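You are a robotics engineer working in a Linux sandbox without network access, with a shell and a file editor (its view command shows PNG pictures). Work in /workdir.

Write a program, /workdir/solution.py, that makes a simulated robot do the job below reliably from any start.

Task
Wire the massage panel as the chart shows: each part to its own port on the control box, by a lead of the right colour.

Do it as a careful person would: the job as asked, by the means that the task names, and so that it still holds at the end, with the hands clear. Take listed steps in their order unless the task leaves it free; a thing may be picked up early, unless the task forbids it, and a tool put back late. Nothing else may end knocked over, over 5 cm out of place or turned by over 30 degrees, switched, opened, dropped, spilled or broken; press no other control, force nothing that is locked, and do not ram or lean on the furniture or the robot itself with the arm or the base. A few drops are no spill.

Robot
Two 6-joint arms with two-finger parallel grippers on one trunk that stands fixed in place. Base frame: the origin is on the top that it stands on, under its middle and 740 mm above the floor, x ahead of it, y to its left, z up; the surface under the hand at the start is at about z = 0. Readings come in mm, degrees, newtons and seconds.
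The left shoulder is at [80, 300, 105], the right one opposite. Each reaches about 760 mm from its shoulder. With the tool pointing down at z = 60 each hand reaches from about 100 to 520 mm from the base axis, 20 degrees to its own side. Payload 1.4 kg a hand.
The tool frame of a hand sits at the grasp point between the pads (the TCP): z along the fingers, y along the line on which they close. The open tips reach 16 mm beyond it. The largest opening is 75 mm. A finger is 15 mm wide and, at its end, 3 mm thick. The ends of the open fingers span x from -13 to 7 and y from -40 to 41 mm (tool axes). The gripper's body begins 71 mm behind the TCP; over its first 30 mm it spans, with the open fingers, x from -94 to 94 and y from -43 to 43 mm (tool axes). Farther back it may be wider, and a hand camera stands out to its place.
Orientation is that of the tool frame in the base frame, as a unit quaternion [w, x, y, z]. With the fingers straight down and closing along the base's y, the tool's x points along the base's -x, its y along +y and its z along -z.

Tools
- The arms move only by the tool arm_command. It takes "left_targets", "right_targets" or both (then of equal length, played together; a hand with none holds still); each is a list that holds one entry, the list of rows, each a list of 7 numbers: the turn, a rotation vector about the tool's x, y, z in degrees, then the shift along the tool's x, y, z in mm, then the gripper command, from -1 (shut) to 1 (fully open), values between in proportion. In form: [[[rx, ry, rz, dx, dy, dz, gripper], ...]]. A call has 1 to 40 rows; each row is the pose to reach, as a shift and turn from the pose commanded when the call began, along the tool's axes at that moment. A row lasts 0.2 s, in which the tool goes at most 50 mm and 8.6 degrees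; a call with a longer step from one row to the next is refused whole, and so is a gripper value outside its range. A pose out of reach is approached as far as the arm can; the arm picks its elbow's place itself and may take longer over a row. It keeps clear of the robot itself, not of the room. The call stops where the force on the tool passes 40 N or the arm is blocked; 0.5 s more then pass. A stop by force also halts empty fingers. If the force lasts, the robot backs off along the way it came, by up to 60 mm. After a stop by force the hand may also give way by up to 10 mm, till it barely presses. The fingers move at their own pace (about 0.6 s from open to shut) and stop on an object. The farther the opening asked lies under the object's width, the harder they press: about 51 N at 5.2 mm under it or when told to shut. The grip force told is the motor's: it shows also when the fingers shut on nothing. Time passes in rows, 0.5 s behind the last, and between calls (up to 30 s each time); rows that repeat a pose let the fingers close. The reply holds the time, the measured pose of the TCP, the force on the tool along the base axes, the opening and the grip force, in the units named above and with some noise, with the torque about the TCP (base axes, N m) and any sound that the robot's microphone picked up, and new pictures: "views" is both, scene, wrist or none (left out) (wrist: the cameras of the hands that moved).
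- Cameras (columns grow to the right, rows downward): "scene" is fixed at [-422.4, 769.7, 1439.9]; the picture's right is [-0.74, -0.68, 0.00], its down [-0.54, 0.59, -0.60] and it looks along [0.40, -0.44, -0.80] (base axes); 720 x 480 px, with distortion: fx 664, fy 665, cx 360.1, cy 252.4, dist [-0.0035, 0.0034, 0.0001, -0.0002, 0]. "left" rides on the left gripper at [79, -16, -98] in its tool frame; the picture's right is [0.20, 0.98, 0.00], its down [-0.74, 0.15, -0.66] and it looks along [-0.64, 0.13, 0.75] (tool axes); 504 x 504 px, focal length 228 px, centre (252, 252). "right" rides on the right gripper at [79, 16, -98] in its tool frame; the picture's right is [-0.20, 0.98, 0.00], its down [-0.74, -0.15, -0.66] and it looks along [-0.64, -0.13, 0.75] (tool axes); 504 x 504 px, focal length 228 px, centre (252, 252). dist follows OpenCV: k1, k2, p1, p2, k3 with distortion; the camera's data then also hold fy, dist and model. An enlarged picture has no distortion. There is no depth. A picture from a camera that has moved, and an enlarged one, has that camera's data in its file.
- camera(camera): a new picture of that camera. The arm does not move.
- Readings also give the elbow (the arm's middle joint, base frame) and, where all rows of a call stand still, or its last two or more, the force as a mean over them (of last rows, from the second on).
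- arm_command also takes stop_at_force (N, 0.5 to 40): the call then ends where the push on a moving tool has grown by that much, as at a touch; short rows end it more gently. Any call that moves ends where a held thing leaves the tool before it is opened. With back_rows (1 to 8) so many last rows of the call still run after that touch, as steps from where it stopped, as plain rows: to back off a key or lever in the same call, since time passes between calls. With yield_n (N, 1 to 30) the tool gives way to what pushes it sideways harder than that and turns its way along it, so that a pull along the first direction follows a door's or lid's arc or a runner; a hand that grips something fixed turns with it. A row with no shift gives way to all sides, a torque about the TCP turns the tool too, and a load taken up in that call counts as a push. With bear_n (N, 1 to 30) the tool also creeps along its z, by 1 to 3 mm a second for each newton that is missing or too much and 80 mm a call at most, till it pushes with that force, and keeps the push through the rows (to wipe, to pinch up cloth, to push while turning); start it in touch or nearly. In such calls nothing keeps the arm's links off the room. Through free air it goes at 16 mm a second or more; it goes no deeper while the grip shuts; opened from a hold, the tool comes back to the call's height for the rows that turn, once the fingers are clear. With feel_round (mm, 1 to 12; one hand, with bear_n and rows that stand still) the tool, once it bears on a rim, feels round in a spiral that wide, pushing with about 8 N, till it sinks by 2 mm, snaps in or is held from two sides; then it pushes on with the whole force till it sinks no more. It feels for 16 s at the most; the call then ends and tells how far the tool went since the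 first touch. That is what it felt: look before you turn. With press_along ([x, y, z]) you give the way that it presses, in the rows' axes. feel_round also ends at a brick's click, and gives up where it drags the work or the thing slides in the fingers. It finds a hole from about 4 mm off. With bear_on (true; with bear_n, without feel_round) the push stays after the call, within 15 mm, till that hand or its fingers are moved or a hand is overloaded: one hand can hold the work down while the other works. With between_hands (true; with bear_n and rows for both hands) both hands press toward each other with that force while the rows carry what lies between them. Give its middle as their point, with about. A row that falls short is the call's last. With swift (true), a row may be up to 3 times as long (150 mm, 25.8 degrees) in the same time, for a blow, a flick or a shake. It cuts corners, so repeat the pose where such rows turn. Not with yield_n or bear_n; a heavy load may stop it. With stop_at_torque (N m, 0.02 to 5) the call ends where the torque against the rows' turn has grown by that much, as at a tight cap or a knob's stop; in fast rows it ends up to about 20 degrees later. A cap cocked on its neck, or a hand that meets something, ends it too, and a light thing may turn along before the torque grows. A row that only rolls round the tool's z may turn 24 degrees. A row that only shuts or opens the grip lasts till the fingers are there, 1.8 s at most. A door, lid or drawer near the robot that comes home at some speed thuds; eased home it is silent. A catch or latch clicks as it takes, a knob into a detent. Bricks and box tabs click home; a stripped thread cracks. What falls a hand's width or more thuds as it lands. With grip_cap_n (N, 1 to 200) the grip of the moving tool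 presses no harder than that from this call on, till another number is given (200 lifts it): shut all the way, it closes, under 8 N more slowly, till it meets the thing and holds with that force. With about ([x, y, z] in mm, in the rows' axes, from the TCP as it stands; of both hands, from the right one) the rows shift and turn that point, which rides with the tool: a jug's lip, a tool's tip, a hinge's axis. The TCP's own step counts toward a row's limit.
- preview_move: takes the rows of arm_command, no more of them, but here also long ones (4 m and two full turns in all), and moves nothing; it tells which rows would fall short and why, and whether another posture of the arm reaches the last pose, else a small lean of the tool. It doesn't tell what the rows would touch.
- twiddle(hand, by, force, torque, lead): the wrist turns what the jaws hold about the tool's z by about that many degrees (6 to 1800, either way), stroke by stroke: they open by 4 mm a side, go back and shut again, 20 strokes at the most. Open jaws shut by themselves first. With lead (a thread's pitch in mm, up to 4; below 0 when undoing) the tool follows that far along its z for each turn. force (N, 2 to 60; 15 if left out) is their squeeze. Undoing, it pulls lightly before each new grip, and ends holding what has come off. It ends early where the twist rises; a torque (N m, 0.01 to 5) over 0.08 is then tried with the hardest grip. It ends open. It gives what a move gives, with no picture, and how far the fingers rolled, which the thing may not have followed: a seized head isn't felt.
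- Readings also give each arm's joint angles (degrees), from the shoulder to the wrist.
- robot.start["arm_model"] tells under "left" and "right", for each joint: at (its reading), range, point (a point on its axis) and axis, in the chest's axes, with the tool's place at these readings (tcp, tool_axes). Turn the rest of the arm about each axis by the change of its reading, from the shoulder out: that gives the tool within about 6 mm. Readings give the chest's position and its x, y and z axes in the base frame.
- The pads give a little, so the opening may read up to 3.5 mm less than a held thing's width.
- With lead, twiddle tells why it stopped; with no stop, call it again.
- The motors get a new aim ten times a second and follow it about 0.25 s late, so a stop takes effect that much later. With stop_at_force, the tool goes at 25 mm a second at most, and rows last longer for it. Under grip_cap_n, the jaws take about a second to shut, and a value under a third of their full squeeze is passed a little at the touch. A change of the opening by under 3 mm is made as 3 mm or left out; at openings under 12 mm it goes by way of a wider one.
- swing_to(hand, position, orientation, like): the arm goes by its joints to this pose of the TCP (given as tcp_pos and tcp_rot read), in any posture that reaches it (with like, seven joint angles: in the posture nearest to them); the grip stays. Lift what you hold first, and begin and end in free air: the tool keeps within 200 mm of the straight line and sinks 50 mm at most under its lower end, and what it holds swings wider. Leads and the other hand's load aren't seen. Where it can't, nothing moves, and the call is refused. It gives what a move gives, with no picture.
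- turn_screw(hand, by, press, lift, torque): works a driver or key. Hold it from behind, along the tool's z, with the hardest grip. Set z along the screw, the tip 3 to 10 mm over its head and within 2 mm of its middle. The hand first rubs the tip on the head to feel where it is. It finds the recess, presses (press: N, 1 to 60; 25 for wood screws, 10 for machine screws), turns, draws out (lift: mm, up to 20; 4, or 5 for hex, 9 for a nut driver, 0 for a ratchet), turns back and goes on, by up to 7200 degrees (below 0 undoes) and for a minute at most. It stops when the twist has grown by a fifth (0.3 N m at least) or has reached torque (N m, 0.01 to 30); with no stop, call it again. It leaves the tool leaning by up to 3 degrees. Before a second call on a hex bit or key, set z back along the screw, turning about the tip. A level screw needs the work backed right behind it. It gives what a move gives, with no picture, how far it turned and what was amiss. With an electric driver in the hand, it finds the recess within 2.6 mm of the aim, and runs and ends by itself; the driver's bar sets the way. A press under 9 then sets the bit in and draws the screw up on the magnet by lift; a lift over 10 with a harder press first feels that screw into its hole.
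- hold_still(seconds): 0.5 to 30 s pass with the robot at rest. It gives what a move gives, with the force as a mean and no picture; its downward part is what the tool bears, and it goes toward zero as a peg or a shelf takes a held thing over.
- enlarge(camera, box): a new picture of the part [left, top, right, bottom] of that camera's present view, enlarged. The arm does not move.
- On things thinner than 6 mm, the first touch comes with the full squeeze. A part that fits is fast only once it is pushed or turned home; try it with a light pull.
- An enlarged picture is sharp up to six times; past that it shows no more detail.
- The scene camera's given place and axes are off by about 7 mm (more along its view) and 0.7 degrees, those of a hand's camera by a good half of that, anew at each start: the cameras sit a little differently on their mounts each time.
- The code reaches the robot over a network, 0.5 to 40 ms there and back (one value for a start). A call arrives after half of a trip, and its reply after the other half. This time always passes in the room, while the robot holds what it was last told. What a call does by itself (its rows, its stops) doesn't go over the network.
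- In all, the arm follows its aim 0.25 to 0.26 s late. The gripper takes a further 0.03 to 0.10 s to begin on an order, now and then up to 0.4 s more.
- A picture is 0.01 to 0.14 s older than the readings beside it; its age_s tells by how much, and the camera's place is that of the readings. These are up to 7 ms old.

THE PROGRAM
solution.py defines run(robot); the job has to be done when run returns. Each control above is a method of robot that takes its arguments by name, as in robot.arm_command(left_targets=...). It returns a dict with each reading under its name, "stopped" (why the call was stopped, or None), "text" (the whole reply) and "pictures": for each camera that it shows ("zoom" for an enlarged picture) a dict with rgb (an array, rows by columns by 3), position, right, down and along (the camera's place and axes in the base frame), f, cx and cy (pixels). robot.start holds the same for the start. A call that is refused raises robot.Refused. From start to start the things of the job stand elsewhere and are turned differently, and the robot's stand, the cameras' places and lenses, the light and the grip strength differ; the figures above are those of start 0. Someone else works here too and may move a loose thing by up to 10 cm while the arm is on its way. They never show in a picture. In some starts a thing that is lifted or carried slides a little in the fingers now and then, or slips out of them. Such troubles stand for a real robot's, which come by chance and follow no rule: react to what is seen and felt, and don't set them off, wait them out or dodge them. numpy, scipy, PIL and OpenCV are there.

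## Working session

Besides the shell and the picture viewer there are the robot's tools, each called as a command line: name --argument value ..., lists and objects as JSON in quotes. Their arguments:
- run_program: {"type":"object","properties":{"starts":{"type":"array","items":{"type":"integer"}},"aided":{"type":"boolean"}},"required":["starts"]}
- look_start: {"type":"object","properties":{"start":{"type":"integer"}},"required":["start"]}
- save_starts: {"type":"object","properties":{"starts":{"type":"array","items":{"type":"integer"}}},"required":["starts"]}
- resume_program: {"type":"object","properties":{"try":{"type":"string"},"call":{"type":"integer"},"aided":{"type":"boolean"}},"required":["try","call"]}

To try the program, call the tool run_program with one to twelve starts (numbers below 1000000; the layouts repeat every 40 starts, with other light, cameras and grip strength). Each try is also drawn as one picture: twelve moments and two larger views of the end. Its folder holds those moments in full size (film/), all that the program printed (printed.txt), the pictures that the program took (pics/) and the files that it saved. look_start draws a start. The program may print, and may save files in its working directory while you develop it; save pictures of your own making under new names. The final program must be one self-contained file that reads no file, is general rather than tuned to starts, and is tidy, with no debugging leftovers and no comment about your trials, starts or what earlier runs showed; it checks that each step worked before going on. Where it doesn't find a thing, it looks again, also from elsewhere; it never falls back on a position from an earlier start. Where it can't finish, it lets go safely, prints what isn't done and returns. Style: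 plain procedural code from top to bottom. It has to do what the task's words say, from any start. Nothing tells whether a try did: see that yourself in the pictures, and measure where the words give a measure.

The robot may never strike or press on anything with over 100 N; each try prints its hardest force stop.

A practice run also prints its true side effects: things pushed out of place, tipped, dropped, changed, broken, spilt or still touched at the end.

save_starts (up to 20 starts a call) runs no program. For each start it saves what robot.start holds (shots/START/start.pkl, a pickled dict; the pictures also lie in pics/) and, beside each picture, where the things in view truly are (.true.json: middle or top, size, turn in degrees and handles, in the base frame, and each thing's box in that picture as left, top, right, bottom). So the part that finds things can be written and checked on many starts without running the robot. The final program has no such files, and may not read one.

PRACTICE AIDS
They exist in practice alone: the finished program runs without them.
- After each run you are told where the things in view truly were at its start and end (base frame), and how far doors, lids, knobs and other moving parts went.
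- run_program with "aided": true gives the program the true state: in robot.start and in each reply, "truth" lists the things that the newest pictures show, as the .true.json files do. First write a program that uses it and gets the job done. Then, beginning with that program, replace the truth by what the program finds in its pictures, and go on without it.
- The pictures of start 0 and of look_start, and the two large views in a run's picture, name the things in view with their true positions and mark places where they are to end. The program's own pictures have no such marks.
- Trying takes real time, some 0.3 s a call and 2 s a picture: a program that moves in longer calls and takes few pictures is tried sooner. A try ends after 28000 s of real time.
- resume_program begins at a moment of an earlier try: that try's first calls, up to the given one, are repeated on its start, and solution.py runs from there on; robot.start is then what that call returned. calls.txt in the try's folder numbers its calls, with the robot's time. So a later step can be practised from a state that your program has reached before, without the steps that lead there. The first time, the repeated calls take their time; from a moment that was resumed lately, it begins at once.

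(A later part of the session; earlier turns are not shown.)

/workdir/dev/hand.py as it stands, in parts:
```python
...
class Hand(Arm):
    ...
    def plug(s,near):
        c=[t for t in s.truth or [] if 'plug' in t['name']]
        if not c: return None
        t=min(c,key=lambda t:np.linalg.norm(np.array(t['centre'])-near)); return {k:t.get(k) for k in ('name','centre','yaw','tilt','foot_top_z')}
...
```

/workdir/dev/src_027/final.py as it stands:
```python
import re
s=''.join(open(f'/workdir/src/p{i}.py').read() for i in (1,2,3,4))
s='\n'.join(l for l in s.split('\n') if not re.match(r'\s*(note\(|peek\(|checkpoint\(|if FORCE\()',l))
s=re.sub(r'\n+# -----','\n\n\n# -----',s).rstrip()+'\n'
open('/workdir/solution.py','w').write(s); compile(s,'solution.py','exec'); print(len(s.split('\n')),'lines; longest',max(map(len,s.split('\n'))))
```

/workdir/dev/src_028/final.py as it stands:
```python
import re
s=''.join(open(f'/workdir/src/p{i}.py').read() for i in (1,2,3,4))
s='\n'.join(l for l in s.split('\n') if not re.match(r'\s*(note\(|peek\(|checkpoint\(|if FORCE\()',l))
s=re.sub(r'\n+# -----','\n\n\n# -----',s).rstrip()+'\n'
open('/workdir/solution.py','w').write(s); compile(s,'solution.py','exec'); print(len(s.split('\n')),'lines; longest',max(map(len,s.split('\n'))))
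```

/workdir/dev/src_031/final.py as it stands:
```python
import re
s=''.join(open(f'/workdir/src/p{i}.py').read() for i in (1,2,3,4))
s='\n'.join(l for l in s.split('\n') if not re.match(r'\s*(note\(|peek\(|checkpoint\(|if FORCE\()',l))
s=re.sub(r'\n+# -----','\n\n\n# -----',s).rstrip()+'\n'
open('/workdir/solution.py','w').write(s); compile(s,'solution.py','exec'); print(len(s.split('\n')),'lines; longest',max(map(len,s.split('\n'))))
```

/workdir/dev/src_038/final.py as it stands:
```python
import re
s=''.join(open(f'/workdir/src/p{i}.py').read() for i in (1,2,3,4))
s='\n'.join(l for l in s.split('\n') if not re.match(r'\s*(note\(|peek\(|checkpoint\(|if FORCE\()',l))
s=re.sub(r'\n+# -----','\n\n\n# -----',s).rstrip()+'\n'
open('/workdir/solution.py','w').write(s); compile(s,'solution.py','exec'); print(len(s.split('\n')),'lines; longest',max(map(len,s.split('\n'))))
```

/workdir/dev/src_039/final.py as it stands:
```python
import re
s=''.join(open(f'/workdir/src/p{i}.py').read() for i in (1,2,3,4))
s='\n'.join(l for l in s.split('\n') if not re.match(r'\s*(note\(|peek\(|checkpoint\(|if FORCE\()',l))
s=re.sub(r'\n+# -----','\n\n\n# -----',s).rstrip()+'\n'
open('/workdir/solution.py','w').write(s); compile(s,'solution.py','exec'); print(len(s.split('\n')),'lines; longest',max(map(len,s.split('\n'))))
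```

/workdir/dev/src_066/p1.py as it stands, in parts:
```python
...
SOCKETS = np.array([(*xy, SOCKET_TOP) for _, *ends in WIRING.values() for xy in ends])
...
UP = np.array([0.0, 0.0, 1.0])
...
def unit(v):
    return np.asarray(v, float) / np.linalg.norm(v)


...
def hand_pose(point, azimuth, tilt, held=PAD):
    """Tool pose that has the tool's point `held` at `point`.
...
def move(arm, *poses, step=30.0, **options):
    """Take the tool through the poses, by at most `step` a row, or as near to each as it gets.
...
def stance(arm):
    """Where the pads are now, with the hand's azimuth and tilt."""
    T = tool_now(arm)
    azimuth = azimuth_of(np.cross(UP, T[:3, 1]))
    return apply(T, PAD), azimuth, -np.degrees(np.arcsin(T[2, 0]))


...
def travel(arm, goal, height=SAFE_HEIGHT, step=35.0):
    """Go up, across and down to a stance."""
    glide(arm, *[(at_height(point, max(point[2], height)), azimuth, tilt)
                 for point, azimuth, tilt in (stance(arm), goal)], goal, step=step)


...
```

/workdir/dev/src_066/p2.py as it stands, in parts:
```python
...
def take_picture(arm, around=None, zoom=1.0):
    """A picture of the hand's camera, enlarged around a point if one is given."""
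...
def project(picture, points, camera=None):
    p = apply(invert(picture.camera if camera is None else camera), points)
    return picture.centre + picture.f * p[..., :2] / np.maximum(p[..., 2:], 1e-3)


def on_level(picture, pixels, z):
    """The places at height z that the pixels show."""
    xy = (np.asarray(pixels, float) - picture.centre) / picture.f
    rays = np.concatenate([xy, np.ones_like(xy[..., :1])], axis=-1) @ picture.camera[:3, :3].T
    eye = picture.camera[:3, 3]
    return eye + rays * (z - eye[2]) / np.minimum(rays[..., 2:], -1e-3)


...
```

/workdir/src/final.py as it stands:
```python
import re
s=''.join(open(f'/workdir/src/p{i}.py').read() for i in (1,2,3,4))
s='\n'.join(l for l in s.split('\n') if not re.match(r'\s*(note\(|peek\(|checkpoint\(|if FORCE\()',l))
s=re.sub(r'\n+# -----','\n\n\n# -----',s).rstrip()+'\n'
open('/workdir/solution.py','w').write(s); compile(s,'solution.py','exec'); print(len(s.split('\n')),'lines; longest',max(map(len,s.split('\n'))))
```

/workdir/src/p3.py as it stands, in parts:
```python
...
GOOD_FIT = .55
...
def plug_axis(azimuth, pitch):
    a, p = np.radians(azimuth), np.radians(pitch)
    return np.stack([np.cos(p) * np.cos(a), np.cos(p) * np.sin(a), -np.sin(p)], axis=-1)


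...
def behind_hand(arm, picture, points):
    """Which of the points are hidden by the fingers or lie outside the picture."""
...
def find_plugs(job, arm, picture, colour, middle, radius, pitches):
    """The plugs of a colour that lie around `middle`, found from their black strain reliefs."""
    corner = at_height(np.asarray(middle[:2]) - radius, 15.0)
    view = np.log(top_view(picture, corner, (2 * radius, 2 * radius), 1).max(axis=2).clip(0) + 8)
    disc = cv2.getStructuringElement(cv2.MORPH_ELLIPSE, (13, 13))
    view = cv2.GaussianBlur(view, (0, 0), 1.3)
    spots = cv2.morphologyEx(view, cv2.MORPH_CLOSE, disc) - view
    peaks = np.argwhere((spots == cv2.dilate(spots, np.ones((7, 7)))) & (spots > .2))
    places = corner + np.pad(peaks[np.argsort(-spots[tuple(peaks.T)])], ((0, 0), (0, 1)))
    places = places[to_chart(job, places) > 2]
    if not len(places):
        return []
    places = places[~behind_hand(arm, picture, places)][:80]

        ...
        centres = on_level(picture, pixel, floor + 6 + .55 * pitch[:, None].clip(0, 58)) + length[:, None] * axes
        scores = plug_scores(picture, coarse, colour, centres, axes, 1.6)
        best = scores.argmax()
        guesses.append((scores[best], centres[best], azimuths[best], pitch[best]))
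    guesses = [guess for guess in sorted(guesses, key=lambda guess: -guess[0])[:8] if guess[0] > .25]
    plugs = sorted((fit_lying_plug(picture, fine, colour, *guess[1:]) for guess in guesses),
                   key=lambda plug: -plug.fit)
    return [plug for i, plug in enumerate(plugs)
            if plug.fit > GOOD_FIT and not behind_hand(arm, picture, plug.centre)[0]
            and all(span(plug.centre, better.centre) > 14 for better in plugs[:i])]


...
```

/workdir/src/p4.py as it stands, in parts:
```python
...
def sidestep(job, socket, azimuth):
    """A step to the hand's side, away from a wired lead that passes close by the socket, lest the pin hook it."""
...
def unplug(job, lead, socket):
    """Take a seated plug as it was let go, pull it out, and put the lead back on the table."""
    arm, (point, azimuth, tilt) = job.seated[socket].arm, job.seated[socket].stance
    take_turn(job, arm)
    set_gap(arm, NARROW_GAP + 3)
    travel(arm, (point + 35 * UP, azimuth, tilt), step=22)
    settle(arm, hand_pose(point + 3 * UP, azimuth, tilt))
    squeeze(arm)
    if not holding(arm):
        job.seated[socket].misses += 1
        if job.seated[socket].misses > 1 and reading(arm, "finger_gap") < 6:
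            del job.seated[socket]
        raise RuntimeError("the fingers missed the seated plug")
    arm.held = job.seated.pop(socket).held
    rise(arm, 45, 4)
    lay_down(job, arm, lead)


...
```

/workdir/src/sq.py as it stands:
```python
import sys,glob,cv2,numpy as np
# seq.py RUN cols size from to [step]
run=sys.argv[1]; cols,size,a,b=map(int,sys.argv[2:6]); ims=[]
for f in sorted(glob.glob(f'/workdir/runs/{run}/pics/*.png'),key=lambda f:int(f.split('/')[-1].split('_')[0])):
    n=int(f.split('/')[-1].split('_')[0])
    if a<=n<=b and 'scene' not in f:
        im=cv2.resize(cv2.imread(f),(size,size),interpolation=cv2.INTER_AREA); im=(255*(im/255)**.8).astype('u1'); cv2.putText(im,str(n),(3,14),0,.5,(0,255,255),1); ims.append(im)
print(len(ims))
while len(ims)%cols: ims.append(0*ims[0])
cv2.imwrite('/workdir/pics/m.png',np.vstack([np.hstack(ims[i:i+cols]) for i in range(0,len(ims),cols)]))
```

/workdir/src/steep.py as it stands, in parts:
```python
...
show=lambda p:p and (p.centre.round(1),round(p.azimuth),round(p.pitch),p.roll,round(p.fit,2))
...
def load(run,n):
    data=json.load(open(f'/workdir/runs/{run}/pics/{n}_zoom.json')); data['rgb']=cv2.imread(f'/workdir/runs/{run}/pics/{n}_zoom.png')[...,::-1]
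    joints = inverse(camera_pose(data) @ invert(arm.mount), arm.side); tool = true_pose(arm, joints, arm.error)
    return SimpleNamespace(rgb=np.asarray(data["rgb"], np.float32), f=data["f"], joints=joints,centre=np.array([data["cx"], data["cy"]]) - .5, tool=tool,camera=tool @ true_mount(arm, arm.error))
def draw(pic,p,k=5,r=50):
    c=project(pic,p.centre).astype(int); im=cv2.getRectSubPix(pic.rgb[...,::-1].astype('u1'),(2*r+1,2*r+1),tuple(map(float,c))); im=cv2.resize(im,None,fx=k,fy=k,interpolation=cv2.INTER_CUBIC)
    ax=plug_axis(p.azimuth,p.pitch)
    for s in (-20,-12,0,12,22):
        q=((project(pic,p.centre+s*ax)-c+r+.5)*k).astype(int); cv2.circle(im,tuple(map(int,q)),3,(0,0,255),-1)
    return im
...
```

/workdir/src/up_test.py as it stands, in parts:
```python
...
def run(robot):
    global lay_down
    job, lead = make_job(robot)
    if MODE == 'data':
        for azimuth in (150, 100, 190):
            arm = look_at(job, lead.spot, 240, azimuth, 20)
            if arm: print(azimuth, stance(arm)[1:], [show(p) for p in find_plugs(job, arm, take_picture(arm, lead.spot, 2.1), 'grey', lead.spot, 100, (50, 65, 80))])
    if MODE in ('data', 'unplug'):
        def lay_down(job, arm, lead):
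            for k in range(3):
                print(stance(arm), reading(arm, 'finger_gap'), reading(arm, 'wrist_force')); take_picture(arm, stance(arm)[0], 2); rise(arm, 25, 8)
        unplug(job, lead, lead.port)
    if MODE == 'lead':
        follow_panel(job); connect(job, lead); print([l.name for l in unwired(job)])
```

resume_program --try "066_start262" --call 552

```text
start 262: the program ran to its end; ended at 1166 s after 226 calls; force stops 0; side effects: none; picture: runs/068_start262/film.png
truly, at the start (base frame, mm): grey lead middle [356.0, 253.0, 3.0]; grey plug middle [212.0, 253.0, 6.0], turned -90.0 degrees; grey plug middle [500.0, 253.0, 6.0], turned -90.0 degrees; grey lead middle [356.0, -187.0, 3.0]; grey plug middle [500.0, -187.0, 6.0], turned -90.0 degrees; grey lead middle [397.0, 326.0, 3.0]; grey plug middle [255.0, 346.0, 6.0], turned -98.0 degrees; grey plug middle [539.0, 305.0, 6.0], turned -98.0 degrees; grey lead middle [290.0, -289.0, 3.0]; grey plug middle [432.0, -312.0, 6.0], turned -99.0 degrees; red lead middle [356.0, 291.0, 3.0]; red plug middle [212.0, 291.0, 6.0], turned -90.0 degrees; red plug middle [500.0, 291.0, 6.0], turned -90.0 degrees; blue lead middle [369.0, -270.0, 3.0]; blue plug middle [229.0, -231.0, 6.0], turned -106.0 degrees; blue plug middle [510.0, -310.0, 6.0], turned -106.0 degrees
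truly, at the end (base frame, mm): grey lead middle [410.0, 52.0, 66.0]; grey plug middle [370.0, 5.0, 47.0], turned -37.0 degrees; grey plug middle [464.0, 78.0, 48.0], turned -33.0 degrees; grey lead middle [292.0, -177.0, 20.0]; grey plug middle [222.0, -204.0, 9.0], turned -111.0 degrees; grey plug middle [430.0, -160.0, 18.0], turned -86.0 degrees; grey lead middle [294.0, -208.0, 40.0]; grey plug middle [260.0, -158.0, 20.0], turned -4.0 degrees; grey plug middle [380.0, -200.0, 49.0], turned -84.0 degrees; grey lead middle [347.0, 39.0, 69.0]; grey plug middle [352.0, -56.0, 48.0], turned -17.0 degrees; grey plug middle [311.0, 124.0, 47.0], turned 12.0 degrees; red lead middle [359.0, 293.0, 3.0]; red plug middle [215.0, 291.0, 6.0], turned -89.0 degrees; red plug middle [503.0, 291.0, 6.0], turned -91.0 degrees; blue lead middle [322.0, 18.0, 67.0]
busy left [array([ 67.1,  -7.2, 133.3]), array([ -94.1, -467.1,  226.6])]
(array([ 10.8, -19.1,  50.5]), -90.04308336960793, 17.094633633254787)
panel [-0. -0.] 1.064632278897393e-17
side (array([82.8, 11.6, 53.9]), 323, 52, 0, 0.76) (array([81.4, 11.3, 52.8]), 319, 44, 0, 0.04)
M3: the free end can't be had.
TROUBLE the free end can't be had
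panel [-0.1 -0.2] -0.037143912342169544
side (array([82.3, 10.9, 53.8]), 323, 52, 0, 0.77) (array([81.3, 11.2, 53.5]), 319, 45, 0, 0.05)
panel [-13.  -76.3] -16.6322143729957
panel [-1.4 -2.9] -0.5664205956304674
panel [ 0.3 -0.3] -0.09068671034899124
pick (array([ 160.6, -236.3,    5.7]), 6, 1, 0, 0.66) (186, 10, 28.0, 1)
  probe [ 1.8  1.  -1.5] [0.0, 0.1, 0.2]
  gap 10.8 56.9
pick (array([ -63.2, -267.8,    6.5]), 187, -9, 0, 0.77) (187, -15, 28.0, 7)
  probe [ 0.5  1.1 -1.9] [-0.9, 0.2, -0.1]
  gap 11.0 56.9
 fitting False
 fitting namespace(cost=0.0, azimuth=-90, tilt=4.0)
pick (array([-20.9, 214.9,   6.2]), 108, 4, 0, 0.84) (108, -10, 28.0, 7)
  probe [-0.   0.1 -2.5] [1.6, -1.6, 3.6]
  gap 11.3 56.5
 fitting False
 fitting namespace(cost=0.0, azimuth=119.47588900324574, tilt=21.0)
panel [-0.6  0.7] 0.13199436399045614
['HEAT', 'M4']
```

```bash
cd /workdir/src; ls ../runs/068_start262/pics/*.png | sed 's/.*\///' | sort -n | tr '\n' ' '; echo; python3 - <<'E'
__name__='x'
exec(open('/workdir/src/steep.py').read())
import glob
ns=sorted(int(f.split('/')[-1].split('_')[0]) for f in glob.glob('/workdir/runs/068_start262/pics/*zoom.png'))[1:9]
ims=[]
for n in ns:
    pic=load('068_start262',n); mid=on_level(pic,np.array(pic.rgb.shape[:2])/2,15)
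    for p in find_plugs(job,arm,pic,'grey',mid,100,(5,25,50)):
        rel=on_level(pic,project(pic,p.centre-17*plug_axis(p.azimuth,p.pitch)),36)
        print(n,show(p),rel,np.linalg.norm(SOCKETS-rel,axis=1).min().round(1)); ims.append(draw(pic,p,3,60))
fs=sorted(glob.glob('/workdir/runs/068_start262/pics/*t.png'),key=lambda f:int(f.split('/')[-1].split('_')[0]))
for f in fs[-2:]:
    ims.append(cv2.resize(cv2.imread(f)[60:260,150:350],(363,363),interpolation=cv2.INTER_CUBIC))
cv2.imwrite('/workdir/pics/m.png',np.hstack(ims[-5:]))
E
sed -n 89,112p p2.py
```

```text
605_zoom.png 607_left.png 609_zoom.png 611_zoom.png 613_zoom.png 616_zoom.png 618_zoom.png 620_zoom.png 622_zoom.png 628_left.png 631_zoom.png 633_zoom.png 635_zoom.png 637_zoom.png 640_zoom.png 642_zoom.png 644_zoom.png 646_zoom.png 667_left.png 672_right.png 674_right.png 676_zoom.png 679_zoom.png 682_zoom.png 685_zoom.png 688_zoom.png 691_zoom.png 694_zoom.png 698_zoom.png 701_zoom.png 704_zoom.png 707_zoom.png 710_zoom.png 713_zoom.png 728_zoom.png 730_zoom.png 737_zoom.png 739_zoom.png 741_zoom.png 743_zoom.png 745_zoom.png 747_zoom.png 757_zoom.png 759_zoom.png 761_zoom.png 764_zoom.png 771_zoom.png 774_zoom.png 777_zoom.png 786_zoom.png 788_zoom.png 795_zoom.png 797_zoom.png 799_zoom.png 801_zoom.png 811_zoom.png 813_zoom.png 815_zoom.png 817_zoom.png 820_zoom.png 822_zoom.png 825_zoom.png 828_zoom.png 838_right.png 
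620 (array([82.3, 11.9, 54. ]), 323, 53, 0, 0.75) [93.5  3.4 36. ] 3.7
622 (array([96.6,  2.2, 35.3]), 26, 46, 0, 0.63) [95.6  1.7 36. ] 1.8
631 (array([96.5,  1.7, 36.1]), 339, 47, 0, 0.61) [96.1  1.8 36. ] 2.1
631 (array([17.5, 18.4, 55.2]), 335, 58, 0, 0.58) [25.6 13.4 36. ] 14.8
def find_holes(picture, middle, size):
    """Places of the empty sockets around `middle`: dark holes in a ring on white."""
    grain, half = .5, 21
    corner = at_height(np.asarray(middle[:2]) - np.asarray(size) / 2, SOCKET_TOP)
    view = top_view(picture, corner, size, grain)
    offsets = np.mgrid[-half:half + 1, -half:half + 1]
    out = np.hypot(*offsets) * grain
    pattern = (1 - (out < 2.6) - .5 * (abs(out - 7.5) < 1)).astype(np.float32)
    match = cv2.matchTemplate(view.min(axis=2), cv2.GaussianBlur(pattern, (0, 0), 1.5),
                              cv2.TM_CCOEFF_NORMED)
    bright, holes = view.max(axis=2), []
    for peak in np.argwhere((match == cv2.dilate(match, np.ones((15, 15)))) & (match > .6)):
        centre = peak + float(half)
        for _ in range(4):
            patch = cv2.getRectSubPix(bright, out.shape, (centre[1], centre[0]))
            white = np.median(patch[abs(out - 5.1) < .6])
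            weight = np.clip(.8 * white - patch, 0, None) * (out < 4.6)
            centre += (offsets * weight).sum(axis=(1, 2)) / (weight.sum() + 1e-6)
        if patch[half, half] < .75 * white and np.percentile(patch[abs(out - 4.8) < .4], 8) > .7 * white:
            holes.append(corner + [*(centre * grain), 0])
    return np.array(holes).reshape(-1, 3)


def find_ring(picture, socket):
```

View /workdir/pics/m.png

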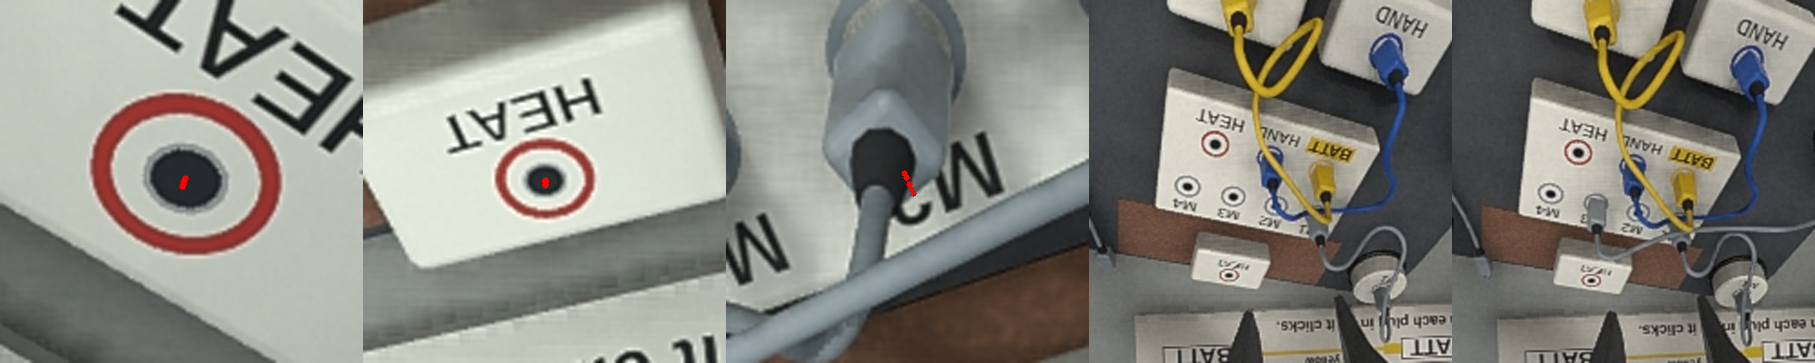

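```bash
cd /workdir/src; python3 - <<'E'
s=open('p3.py').read()
s=s.replace('''    """The plugs of a colour that lie around `middle`, found from their black strain reliefs."""
''','''    """The plugs of a colour that lie around `middle`, found from their black strain reliefs.

    None counts that is seen end on, as a socket's hole looks the same.
    """
''')
s=s.replace('''            if plug.fit > GOOD_FIT and not behind_hand(arm, picture, plug.centre)[0]
''','''            if plug.fit > GOOD_FIT and not behind_hand(arm, picture, plug.centre)[0]
            and abs(plug_axis(plug.azimuth, plug.pitch) @ unit(plug.centre - plug.eye)) < .98
''')
open('p3.py','w').write(s)
E
cat p1.py p2.py p3.py p4.py up_test.py > ../solution.py; echo "MODE='lead'" >> ../solution.py
```

```text
(no output)
```

resume_program --try "066_start262" --call 552

```text
start 262: the program ran to its end; ended at 884 s after 62 calls; force stops 0; side effects: none; picture: runs/069_start262/film.png
truly, at the start (base frame, mm): grey lead middle [356.0, 253.0, 3.0]; grey plug middle [212.0, 253.0, 6.0], turned -90.0 degrees; grey plug middle [500.0, 253.0, 6.0], turned -90.0 degrees; grey lead middle [356.0, -187.0, 3.0]; grey plug middle [500.0, -187.0, 6.0], turned -90.0 degrees; grey lead middle [397.0, 326.0, 3.0]; grey plug middle [255.0, 346.0, 6.0], turned -98.0 degrees; grey plug middle [539.0, 305.0, 6.0], turned -98.0 degrees; grey lead middle [290.0, -289.0, 3.0]; grey plug middle [432.0, -312.0, 6.0], turned -99.0 degrees; red lead middle [356.0, 291.0, 3.0]; red plug middle [212.0, 291.0, 6.0], turned -90.0 degrees; red plug middle [500.0, 291.0, 6.0], turned -90.0 degrees; blue lead middle [369.0, -270.0, 3.0]; blue plug middle [229.0, -231.0, 6.0], turned -106.0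 degrees; blue plug middle [510.0, -310.0, 6.0], turned -106.0 degrees
truly, at the end (base frame, mm): grey lead middle [414.0, 140.0, 69.0]; grey plug middle [392.0, 81.0, 47.0], turned -20.0 degrees; grey plug middle [461.0, 178.0, 48.0], turned -16.0 degrees; grey lead middle [362.0, 108.0, 93.0]; grey plug middle [392.0, 17.0, 47.0], turned 0.0 degrees; grey plug middle [301.0, 178.0, 47.0], turned 30.0 degrees; grey lead middle [412.0, -36.0, 66.0]; grey plug middle [392.0, 49.0, 48.0], turned -160.0 degrees; grey plug middle [461.0, -112.0, 47.0], turned -67.0 degrees; grey lead middle [290.0, -289.0, 3.0]; grey plug middle [148.0, -266.0, 6.0], turned -99.0 degrees; grey plug middle [432.0, -312.0, 6.0], turned -99.0 degrees; red lead middle [359.0, 293.0, 3.0]; red plug middle [215.0, 291.0, 6.0], turned -89.0 degrees; red plug middle [503.0, 291.0, 6.0], turned -91.0 degrees; blue lead middle [342.0, 79.0, 67.0]
busy left [array([ 67.1,  -7.2, 133.3]), array([ -94.1, -467.1,  226.6])]
(array([ 10.8, -19.1,  50.5]), -90.04308336960793, 17.094633633254787)
panel [-0. -0.] 1.064632278897393e-17
side (array([ -0.9, 192.3,  21.1]), 93, 95, 0, 0.61) (array([  0.2, 187.9,  19.7]), 93, 85, 0, 0.44)
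pick (array([  0.3, 190.3,  22. ]), 93, 87, 0, 0.71) (93, 25, 28.0, 7)
  probe [-0.   0.6 -2.2] [0.0, -0.4, 0.7]
  gap 11.0 56.4
 fitting namespace(cost=0.0, azimuth=119.47588900324574, tilt=29.0)
panel [ 0.  -0.4] -0.09404003430419346
['HEAT', 'M4']
```

```bash
cd /workdir/src; mkdir -p ../dev/src_069; cp p[1-4].py ../dev/src_069/; python3 - <<'E'
s=open('p4.py').read()
s=s.replace('''    """Take a seated plug as it was let go, pull it out, and put the lead back on the table."""
''','''    """Take a seated plug as it was let go, pull it out, and put the lead back on the table.

    Where a wired lead passes by, the finger on that side comes down close to the plug, to keep that lead out.
    """
''')
s=s.replace('''    travel(arm, (point + 35 * UP, azimuth, tilt), step=22)
    settle(arm, hand_pose(point + 3 * UP, azimuth, tilt))
''','''    aside = .5 * sidestep(job, socket, azimuth)
    travel(arm, (point + 1.5 * aside + 35 * UP, azimuth, tilt), step=22)
    if aside.any():
        settle(arm, hand_pose(point + 1.5 * aside + 24 * UP, azimuth, tilt))
        move(arm, *(hand_pose(point + aside + height * UP, azimuth, tilt) for height in (15, 3)), step=3)
    settle(arm, hand_pose(point + 3 * UP, azimuth, tilt))
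''')
open('p4.py','w').write(s)
s=open('up_test.py').read()
s=s.replace("        unplug(job, lead, lead.port)","""        global settle
        plain = settle
        def settle(arm, T, *a):
            plain(arm, T, *a); take_picture(arm, stance(arm)[0], 3)
        unplug(job, lead, lead.port)""")
open('up_test.py','w').write(s)
E
cat p1.py p2.py p3.py p4.py up_test.py > ../solution.py; echo "MODE='unplug'" >> ../solution.py; python3 -c "compile(open('/workdir/solution.py').read(),'s','exec')"; grep -n "^def settle" -A14 p1.py
```

```text
310:def settle(arm, T, tolerance=1.0, step=15.0):
311-    """Bring the tool to T where little holds it back, making up for the give of the joints."""
312-    for _ in range(3):
313-        forget_aim(arm)
314-        move(arm, T, step=step)
315-        if np.linalg.norm(tool_now(arm)[:3, 3] - T[:3, 3]) < tolerance:
316-            break
317-
318-
319-def set_gap(arm, gap):
320-    arm.grip = 2 * gap / 75 - 1
321-    send_rows(arm, [[0] * 6] * 2, grip_cap_n=200)
322-
323-
324-def squeeze(arm, force=200):
```

resume_program --try "066_start262" --call 552

```text
start 262: the program ran to its end; ended at 805 s after 20 calls; force stops 0; side effects: lead motor b a is still touched; picture: runs/070_start262/film.png
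truly, at the start (base frame, mm): grey lead middle [356.0, 253.0, 3.0]; grey plug middle [212.0, 253.0, 6.0], turned -90.0 degrees; grey plug middle [500.0, 253.0, 6.0], turned -90.0 degrees; grey lead middle [356.0, -187.0, 3.0]; grey plug middle [500.0, -187.0, 6.0], turned -90.0 degrees; grey lead middle [397.0, 326.0, 3.0]; grey plug middle [255.0, 346.0, 6.0], turned -98.0 degrees; grey plug middle [539.0, 305.0, 6.0], turned -98.0 degrees; grey lead middle [290.0, -289.0, 3.0]; grey plug middle [432.0, -312.0, 6.0], turned -99.0 degrees; red lead middle [356.0, 291.0, 3.0]; red plug middle [212.0, 291.0, 6.0], turned -90.0 degrees; red plug middle [500.0, 291.0, 6.0], turned -90.0 degrees; blue lead middle [369.0, -270.0, 3.0]; blue plug middle [229.0, -231.0, 6.0], turned -106.0 degrees; blue plug middle [510.0, -310.0, 6.0], turned -106.0 degrees
truly, at the end (base frame, mm): grey lead middle [414.0, 140.0, 69.0]; grey plug middle [392.0, 81.0, 47.0], turned -20.0 degrees; grey plug middle [461.0, 178.0, 48.0], turned -15.0 degrees; grey lead middle [390.0, 86.0, 128.0]; grey plug middle [392.0, 19.0, 169.0], turned 0.0 degrees; grey plug middle [385.0, 184.0, 26.0], turned -11.0 degrees; grey lead middle [412.0, -36.0, 66.0]; grey plug middle [392.0, 49.0, 48.0], turned -160.0 degrees; grey plug middle [461.0, -112.0, 47.0], turned -67.0 degrees; grey lead middle [290.0, -289.0, 3.0]; grey plug middle [148.0, -266.0, 6.0], turned -99.0 degrees; grey plug middle [432.0, -312.0, 6.0], turned -99.0 degrees; red lead middle [359.0, 293.0, 3.0]; red plug middle [215.0, 291.0, 6.0], turned -89.0 degrees; red plug middle [503.0, 291.0, 6.0], turned -91.0 degrees; blue lead middle [342.0, 79.0, 67.0]
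busy left [array([ 67.1,  -7.2, 133.3]), array([ -94.1, -467.1,  226.6])]
(array([ 10.8, -19.1,  50.5]), -90.04308336960793, 17.094633633254787)
(array([ 10.7, -20. ,  98.6]), -89.91452308275917, 17.266211727219673) 10.8 [-1.3, -1.0, -1.2]
(array([ 10.9, -18.7, 124.3]), -89.81452308275917, 17.266211727219673) 10.8 [-0.9, -0.9, -0.2]
(array([ 11.2, -19.5, 148.3]), -90.0714875835642, 20.1232010424798) 10.8 [3.0, 2.2, 1.7]
```

```bash
cd /workdir/src; python3 sq.py 070_start262 3 500 606 700
```

```text
5
```

View /workdir/pics/m.png

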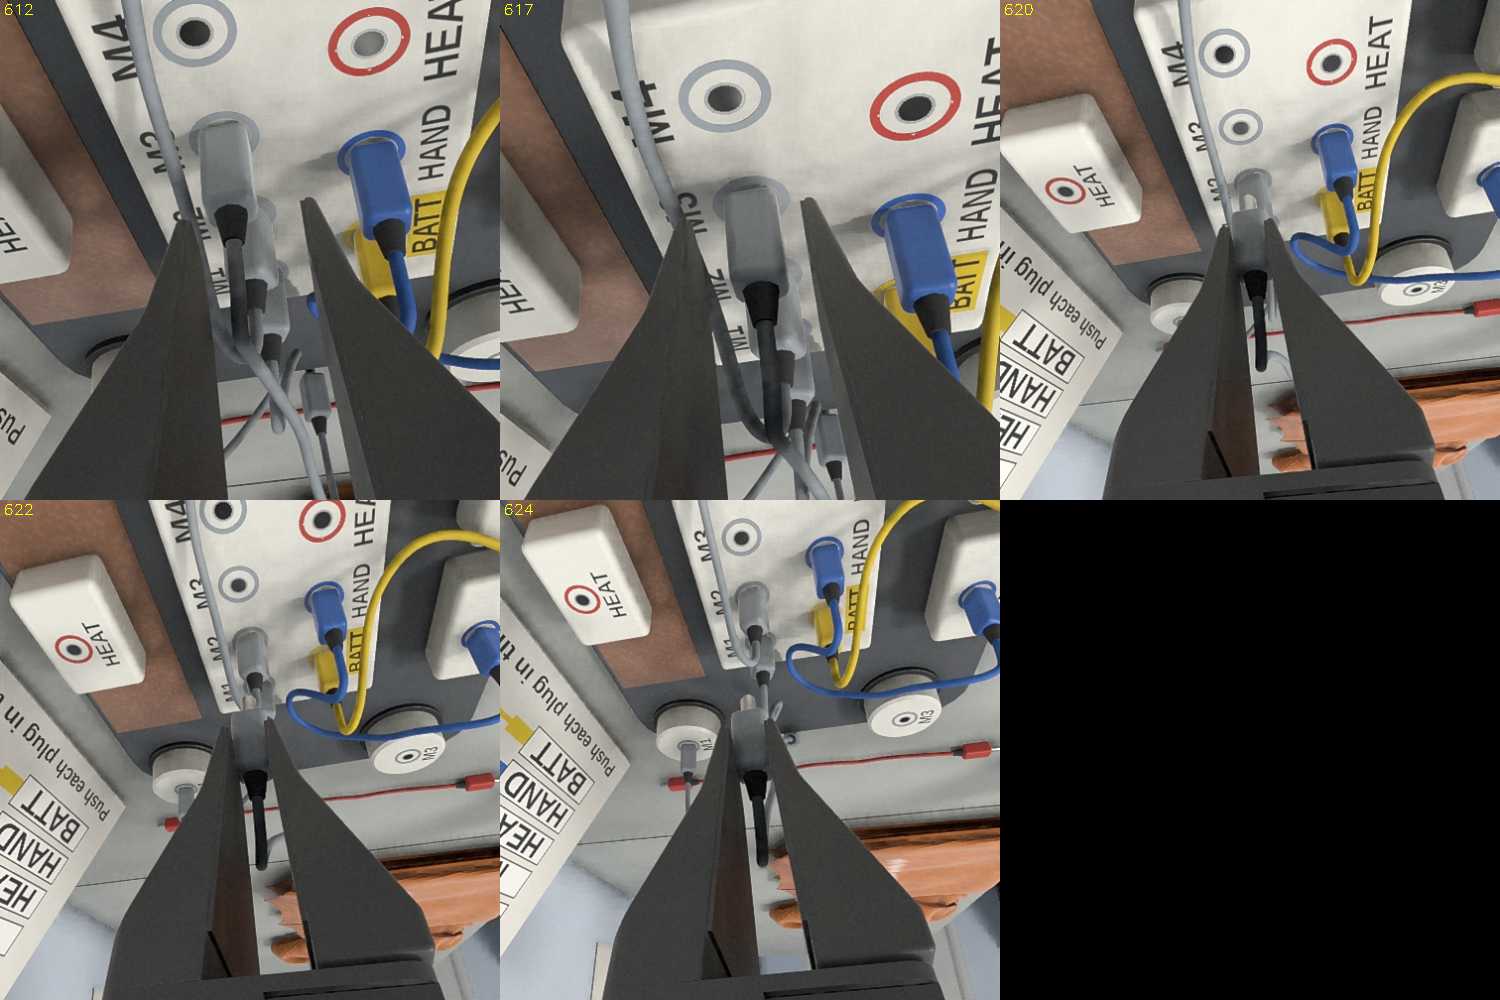

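```bash
cd /workdir/src; python3 final.py; mkdir -p ../dev/src_071; cp p[1-4].py ../dev/src_071/; cp ../solution.py ../dev/final_071.py; diff ../dev/final_066.py ../solution.py; python3 -m pyflakes ../solution.py 2>&1 | head; grep -nE "note\(|peek\(|checkpoint|FORCE|open\(|pickle" ../solution.py
```

```text
1829 lines; longest 119
824a825,832
> def pointing(plug, azimuth):
>     """A nearly upright plug has no clear azimuth of its own, so it is given this one."""
>     axis = plug_axis(plug.azimuth, plug.pitch)
>     if axis[2] < -.95:
>         plug.azimuth, plug.pitch = azimuth, np.degrees(np.arccos(axis @ heading(azimuth)))
>     return plug
> 
> 
831c839
<     for pitch in (0, 12, 25, 40, 55):
---
>     for pitch in (0, 12, 25, 40, 55) + (70, 85) * bool(earlier.pitch > 60):
843c851
<     return max(plugs, key=lambda plug: plug.fit)
---
>     return pointing(max(plugs, key=lambda plug: plug.fit), earlier.azimuth)
861c869,872
<     """The plugs of a colour that lie around `middle`, found from their black strain reliefs."""
---
>     """The plugs of a colour that lie around `middle`, found from their black strain reliefs.
> 
>     None counts that is seen end on, as a socket's hole looks the same.
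>     """
880c891
<         centres = on_level(picture, pixel, floor + 6 + .55 * pitch[:, None]) + length[:, None] * axes
---
>         centres = on_level(picture, pixel, floor + 6 + .55 * pitch[:, None].clip(0, 58)) + length[:, None] * axes
888a900
>             and abs(plug_axis(plug.azimuth, plug.pitch) @ unit(plug.centre - plug.eye)) < .98
1204,1205c1216,1220
<     """The loose plugs of a colour around a place, except those that have fooled the hand three times."""
<     arm = look_at(job, place, 280, azimuth)
---
>     """The loose plugs of a colour around a place, except those that have fooled the hand three times.
> 
>     Steep ones are looked for from the side.
>     """
>     arm = look_at(job, place, 250, azimuth, 25) if min(pitches) > 60 else look_at(job, place, 280, azimuth)
1267a1283,1294
> def find_standing_end(job, lead, anchor):
>     """Look for a free end that stands on its pin, as it does where its cord lies high over other leads."""
>     outward = azimuth_of(lead.spot[:2] - anchor)
>     for swing in (0, 30, -30):
>         for plug in look_for(job, lead.colour, lead.spot - 20 * heading(outward), 100, (65, 85), outward + swing):
>             away = azimuth_of(plug.centre[:2] - anchor)
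>             askew = abs(wrap(pointing(plug, away).azimuth - away))
>             if plug.pitch > 55 and askew < 50 and span(plug.centre, anchor) < 240 and ground(plug.centre) <= PANEL_TOP:
>                 return check_pitch(job, plug)
>     return None
> 
> 
1650c1677,1680
<     """Take a seated plug as it was let go, pull it out, and put the lead back on the table."""
---
>     """Take a seated plug as it was let go, pull it out, and put the lead back on the table.
> 
>     Where a wired lead passes by, the finger on that side comes down close to the plug, to keep that lead out.
>     """
1654c1684,1688
<     travel(arm, (point + 35 * UP, azimuth, tilt), step=22)
---
>     aside = .5 * sidestep(job, socket, azimuth)
>     travel(arm, (point + 1.5 * aside + 35 * UP, azimuth, tilt), step=22)
>     if aside.any():
>         settle(arm, hand_pose(point + 1.5 * aside + 24 * UP, azimuth, tilt))
>         move(arm, *(hand_pose(point + aside + height * UP, azimuth, tilt) for height in (15, 3)), step=3)
1711c1745
<     plug = lead.tries <= 5 and find_free_end(job, lead, anchor)
---
>     plug = lead.tries <= 5 and (find_free_end(job, lead, anchor) or find_standing_end(job, lead, anchor))
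python3.13: No module named pyflakes
```

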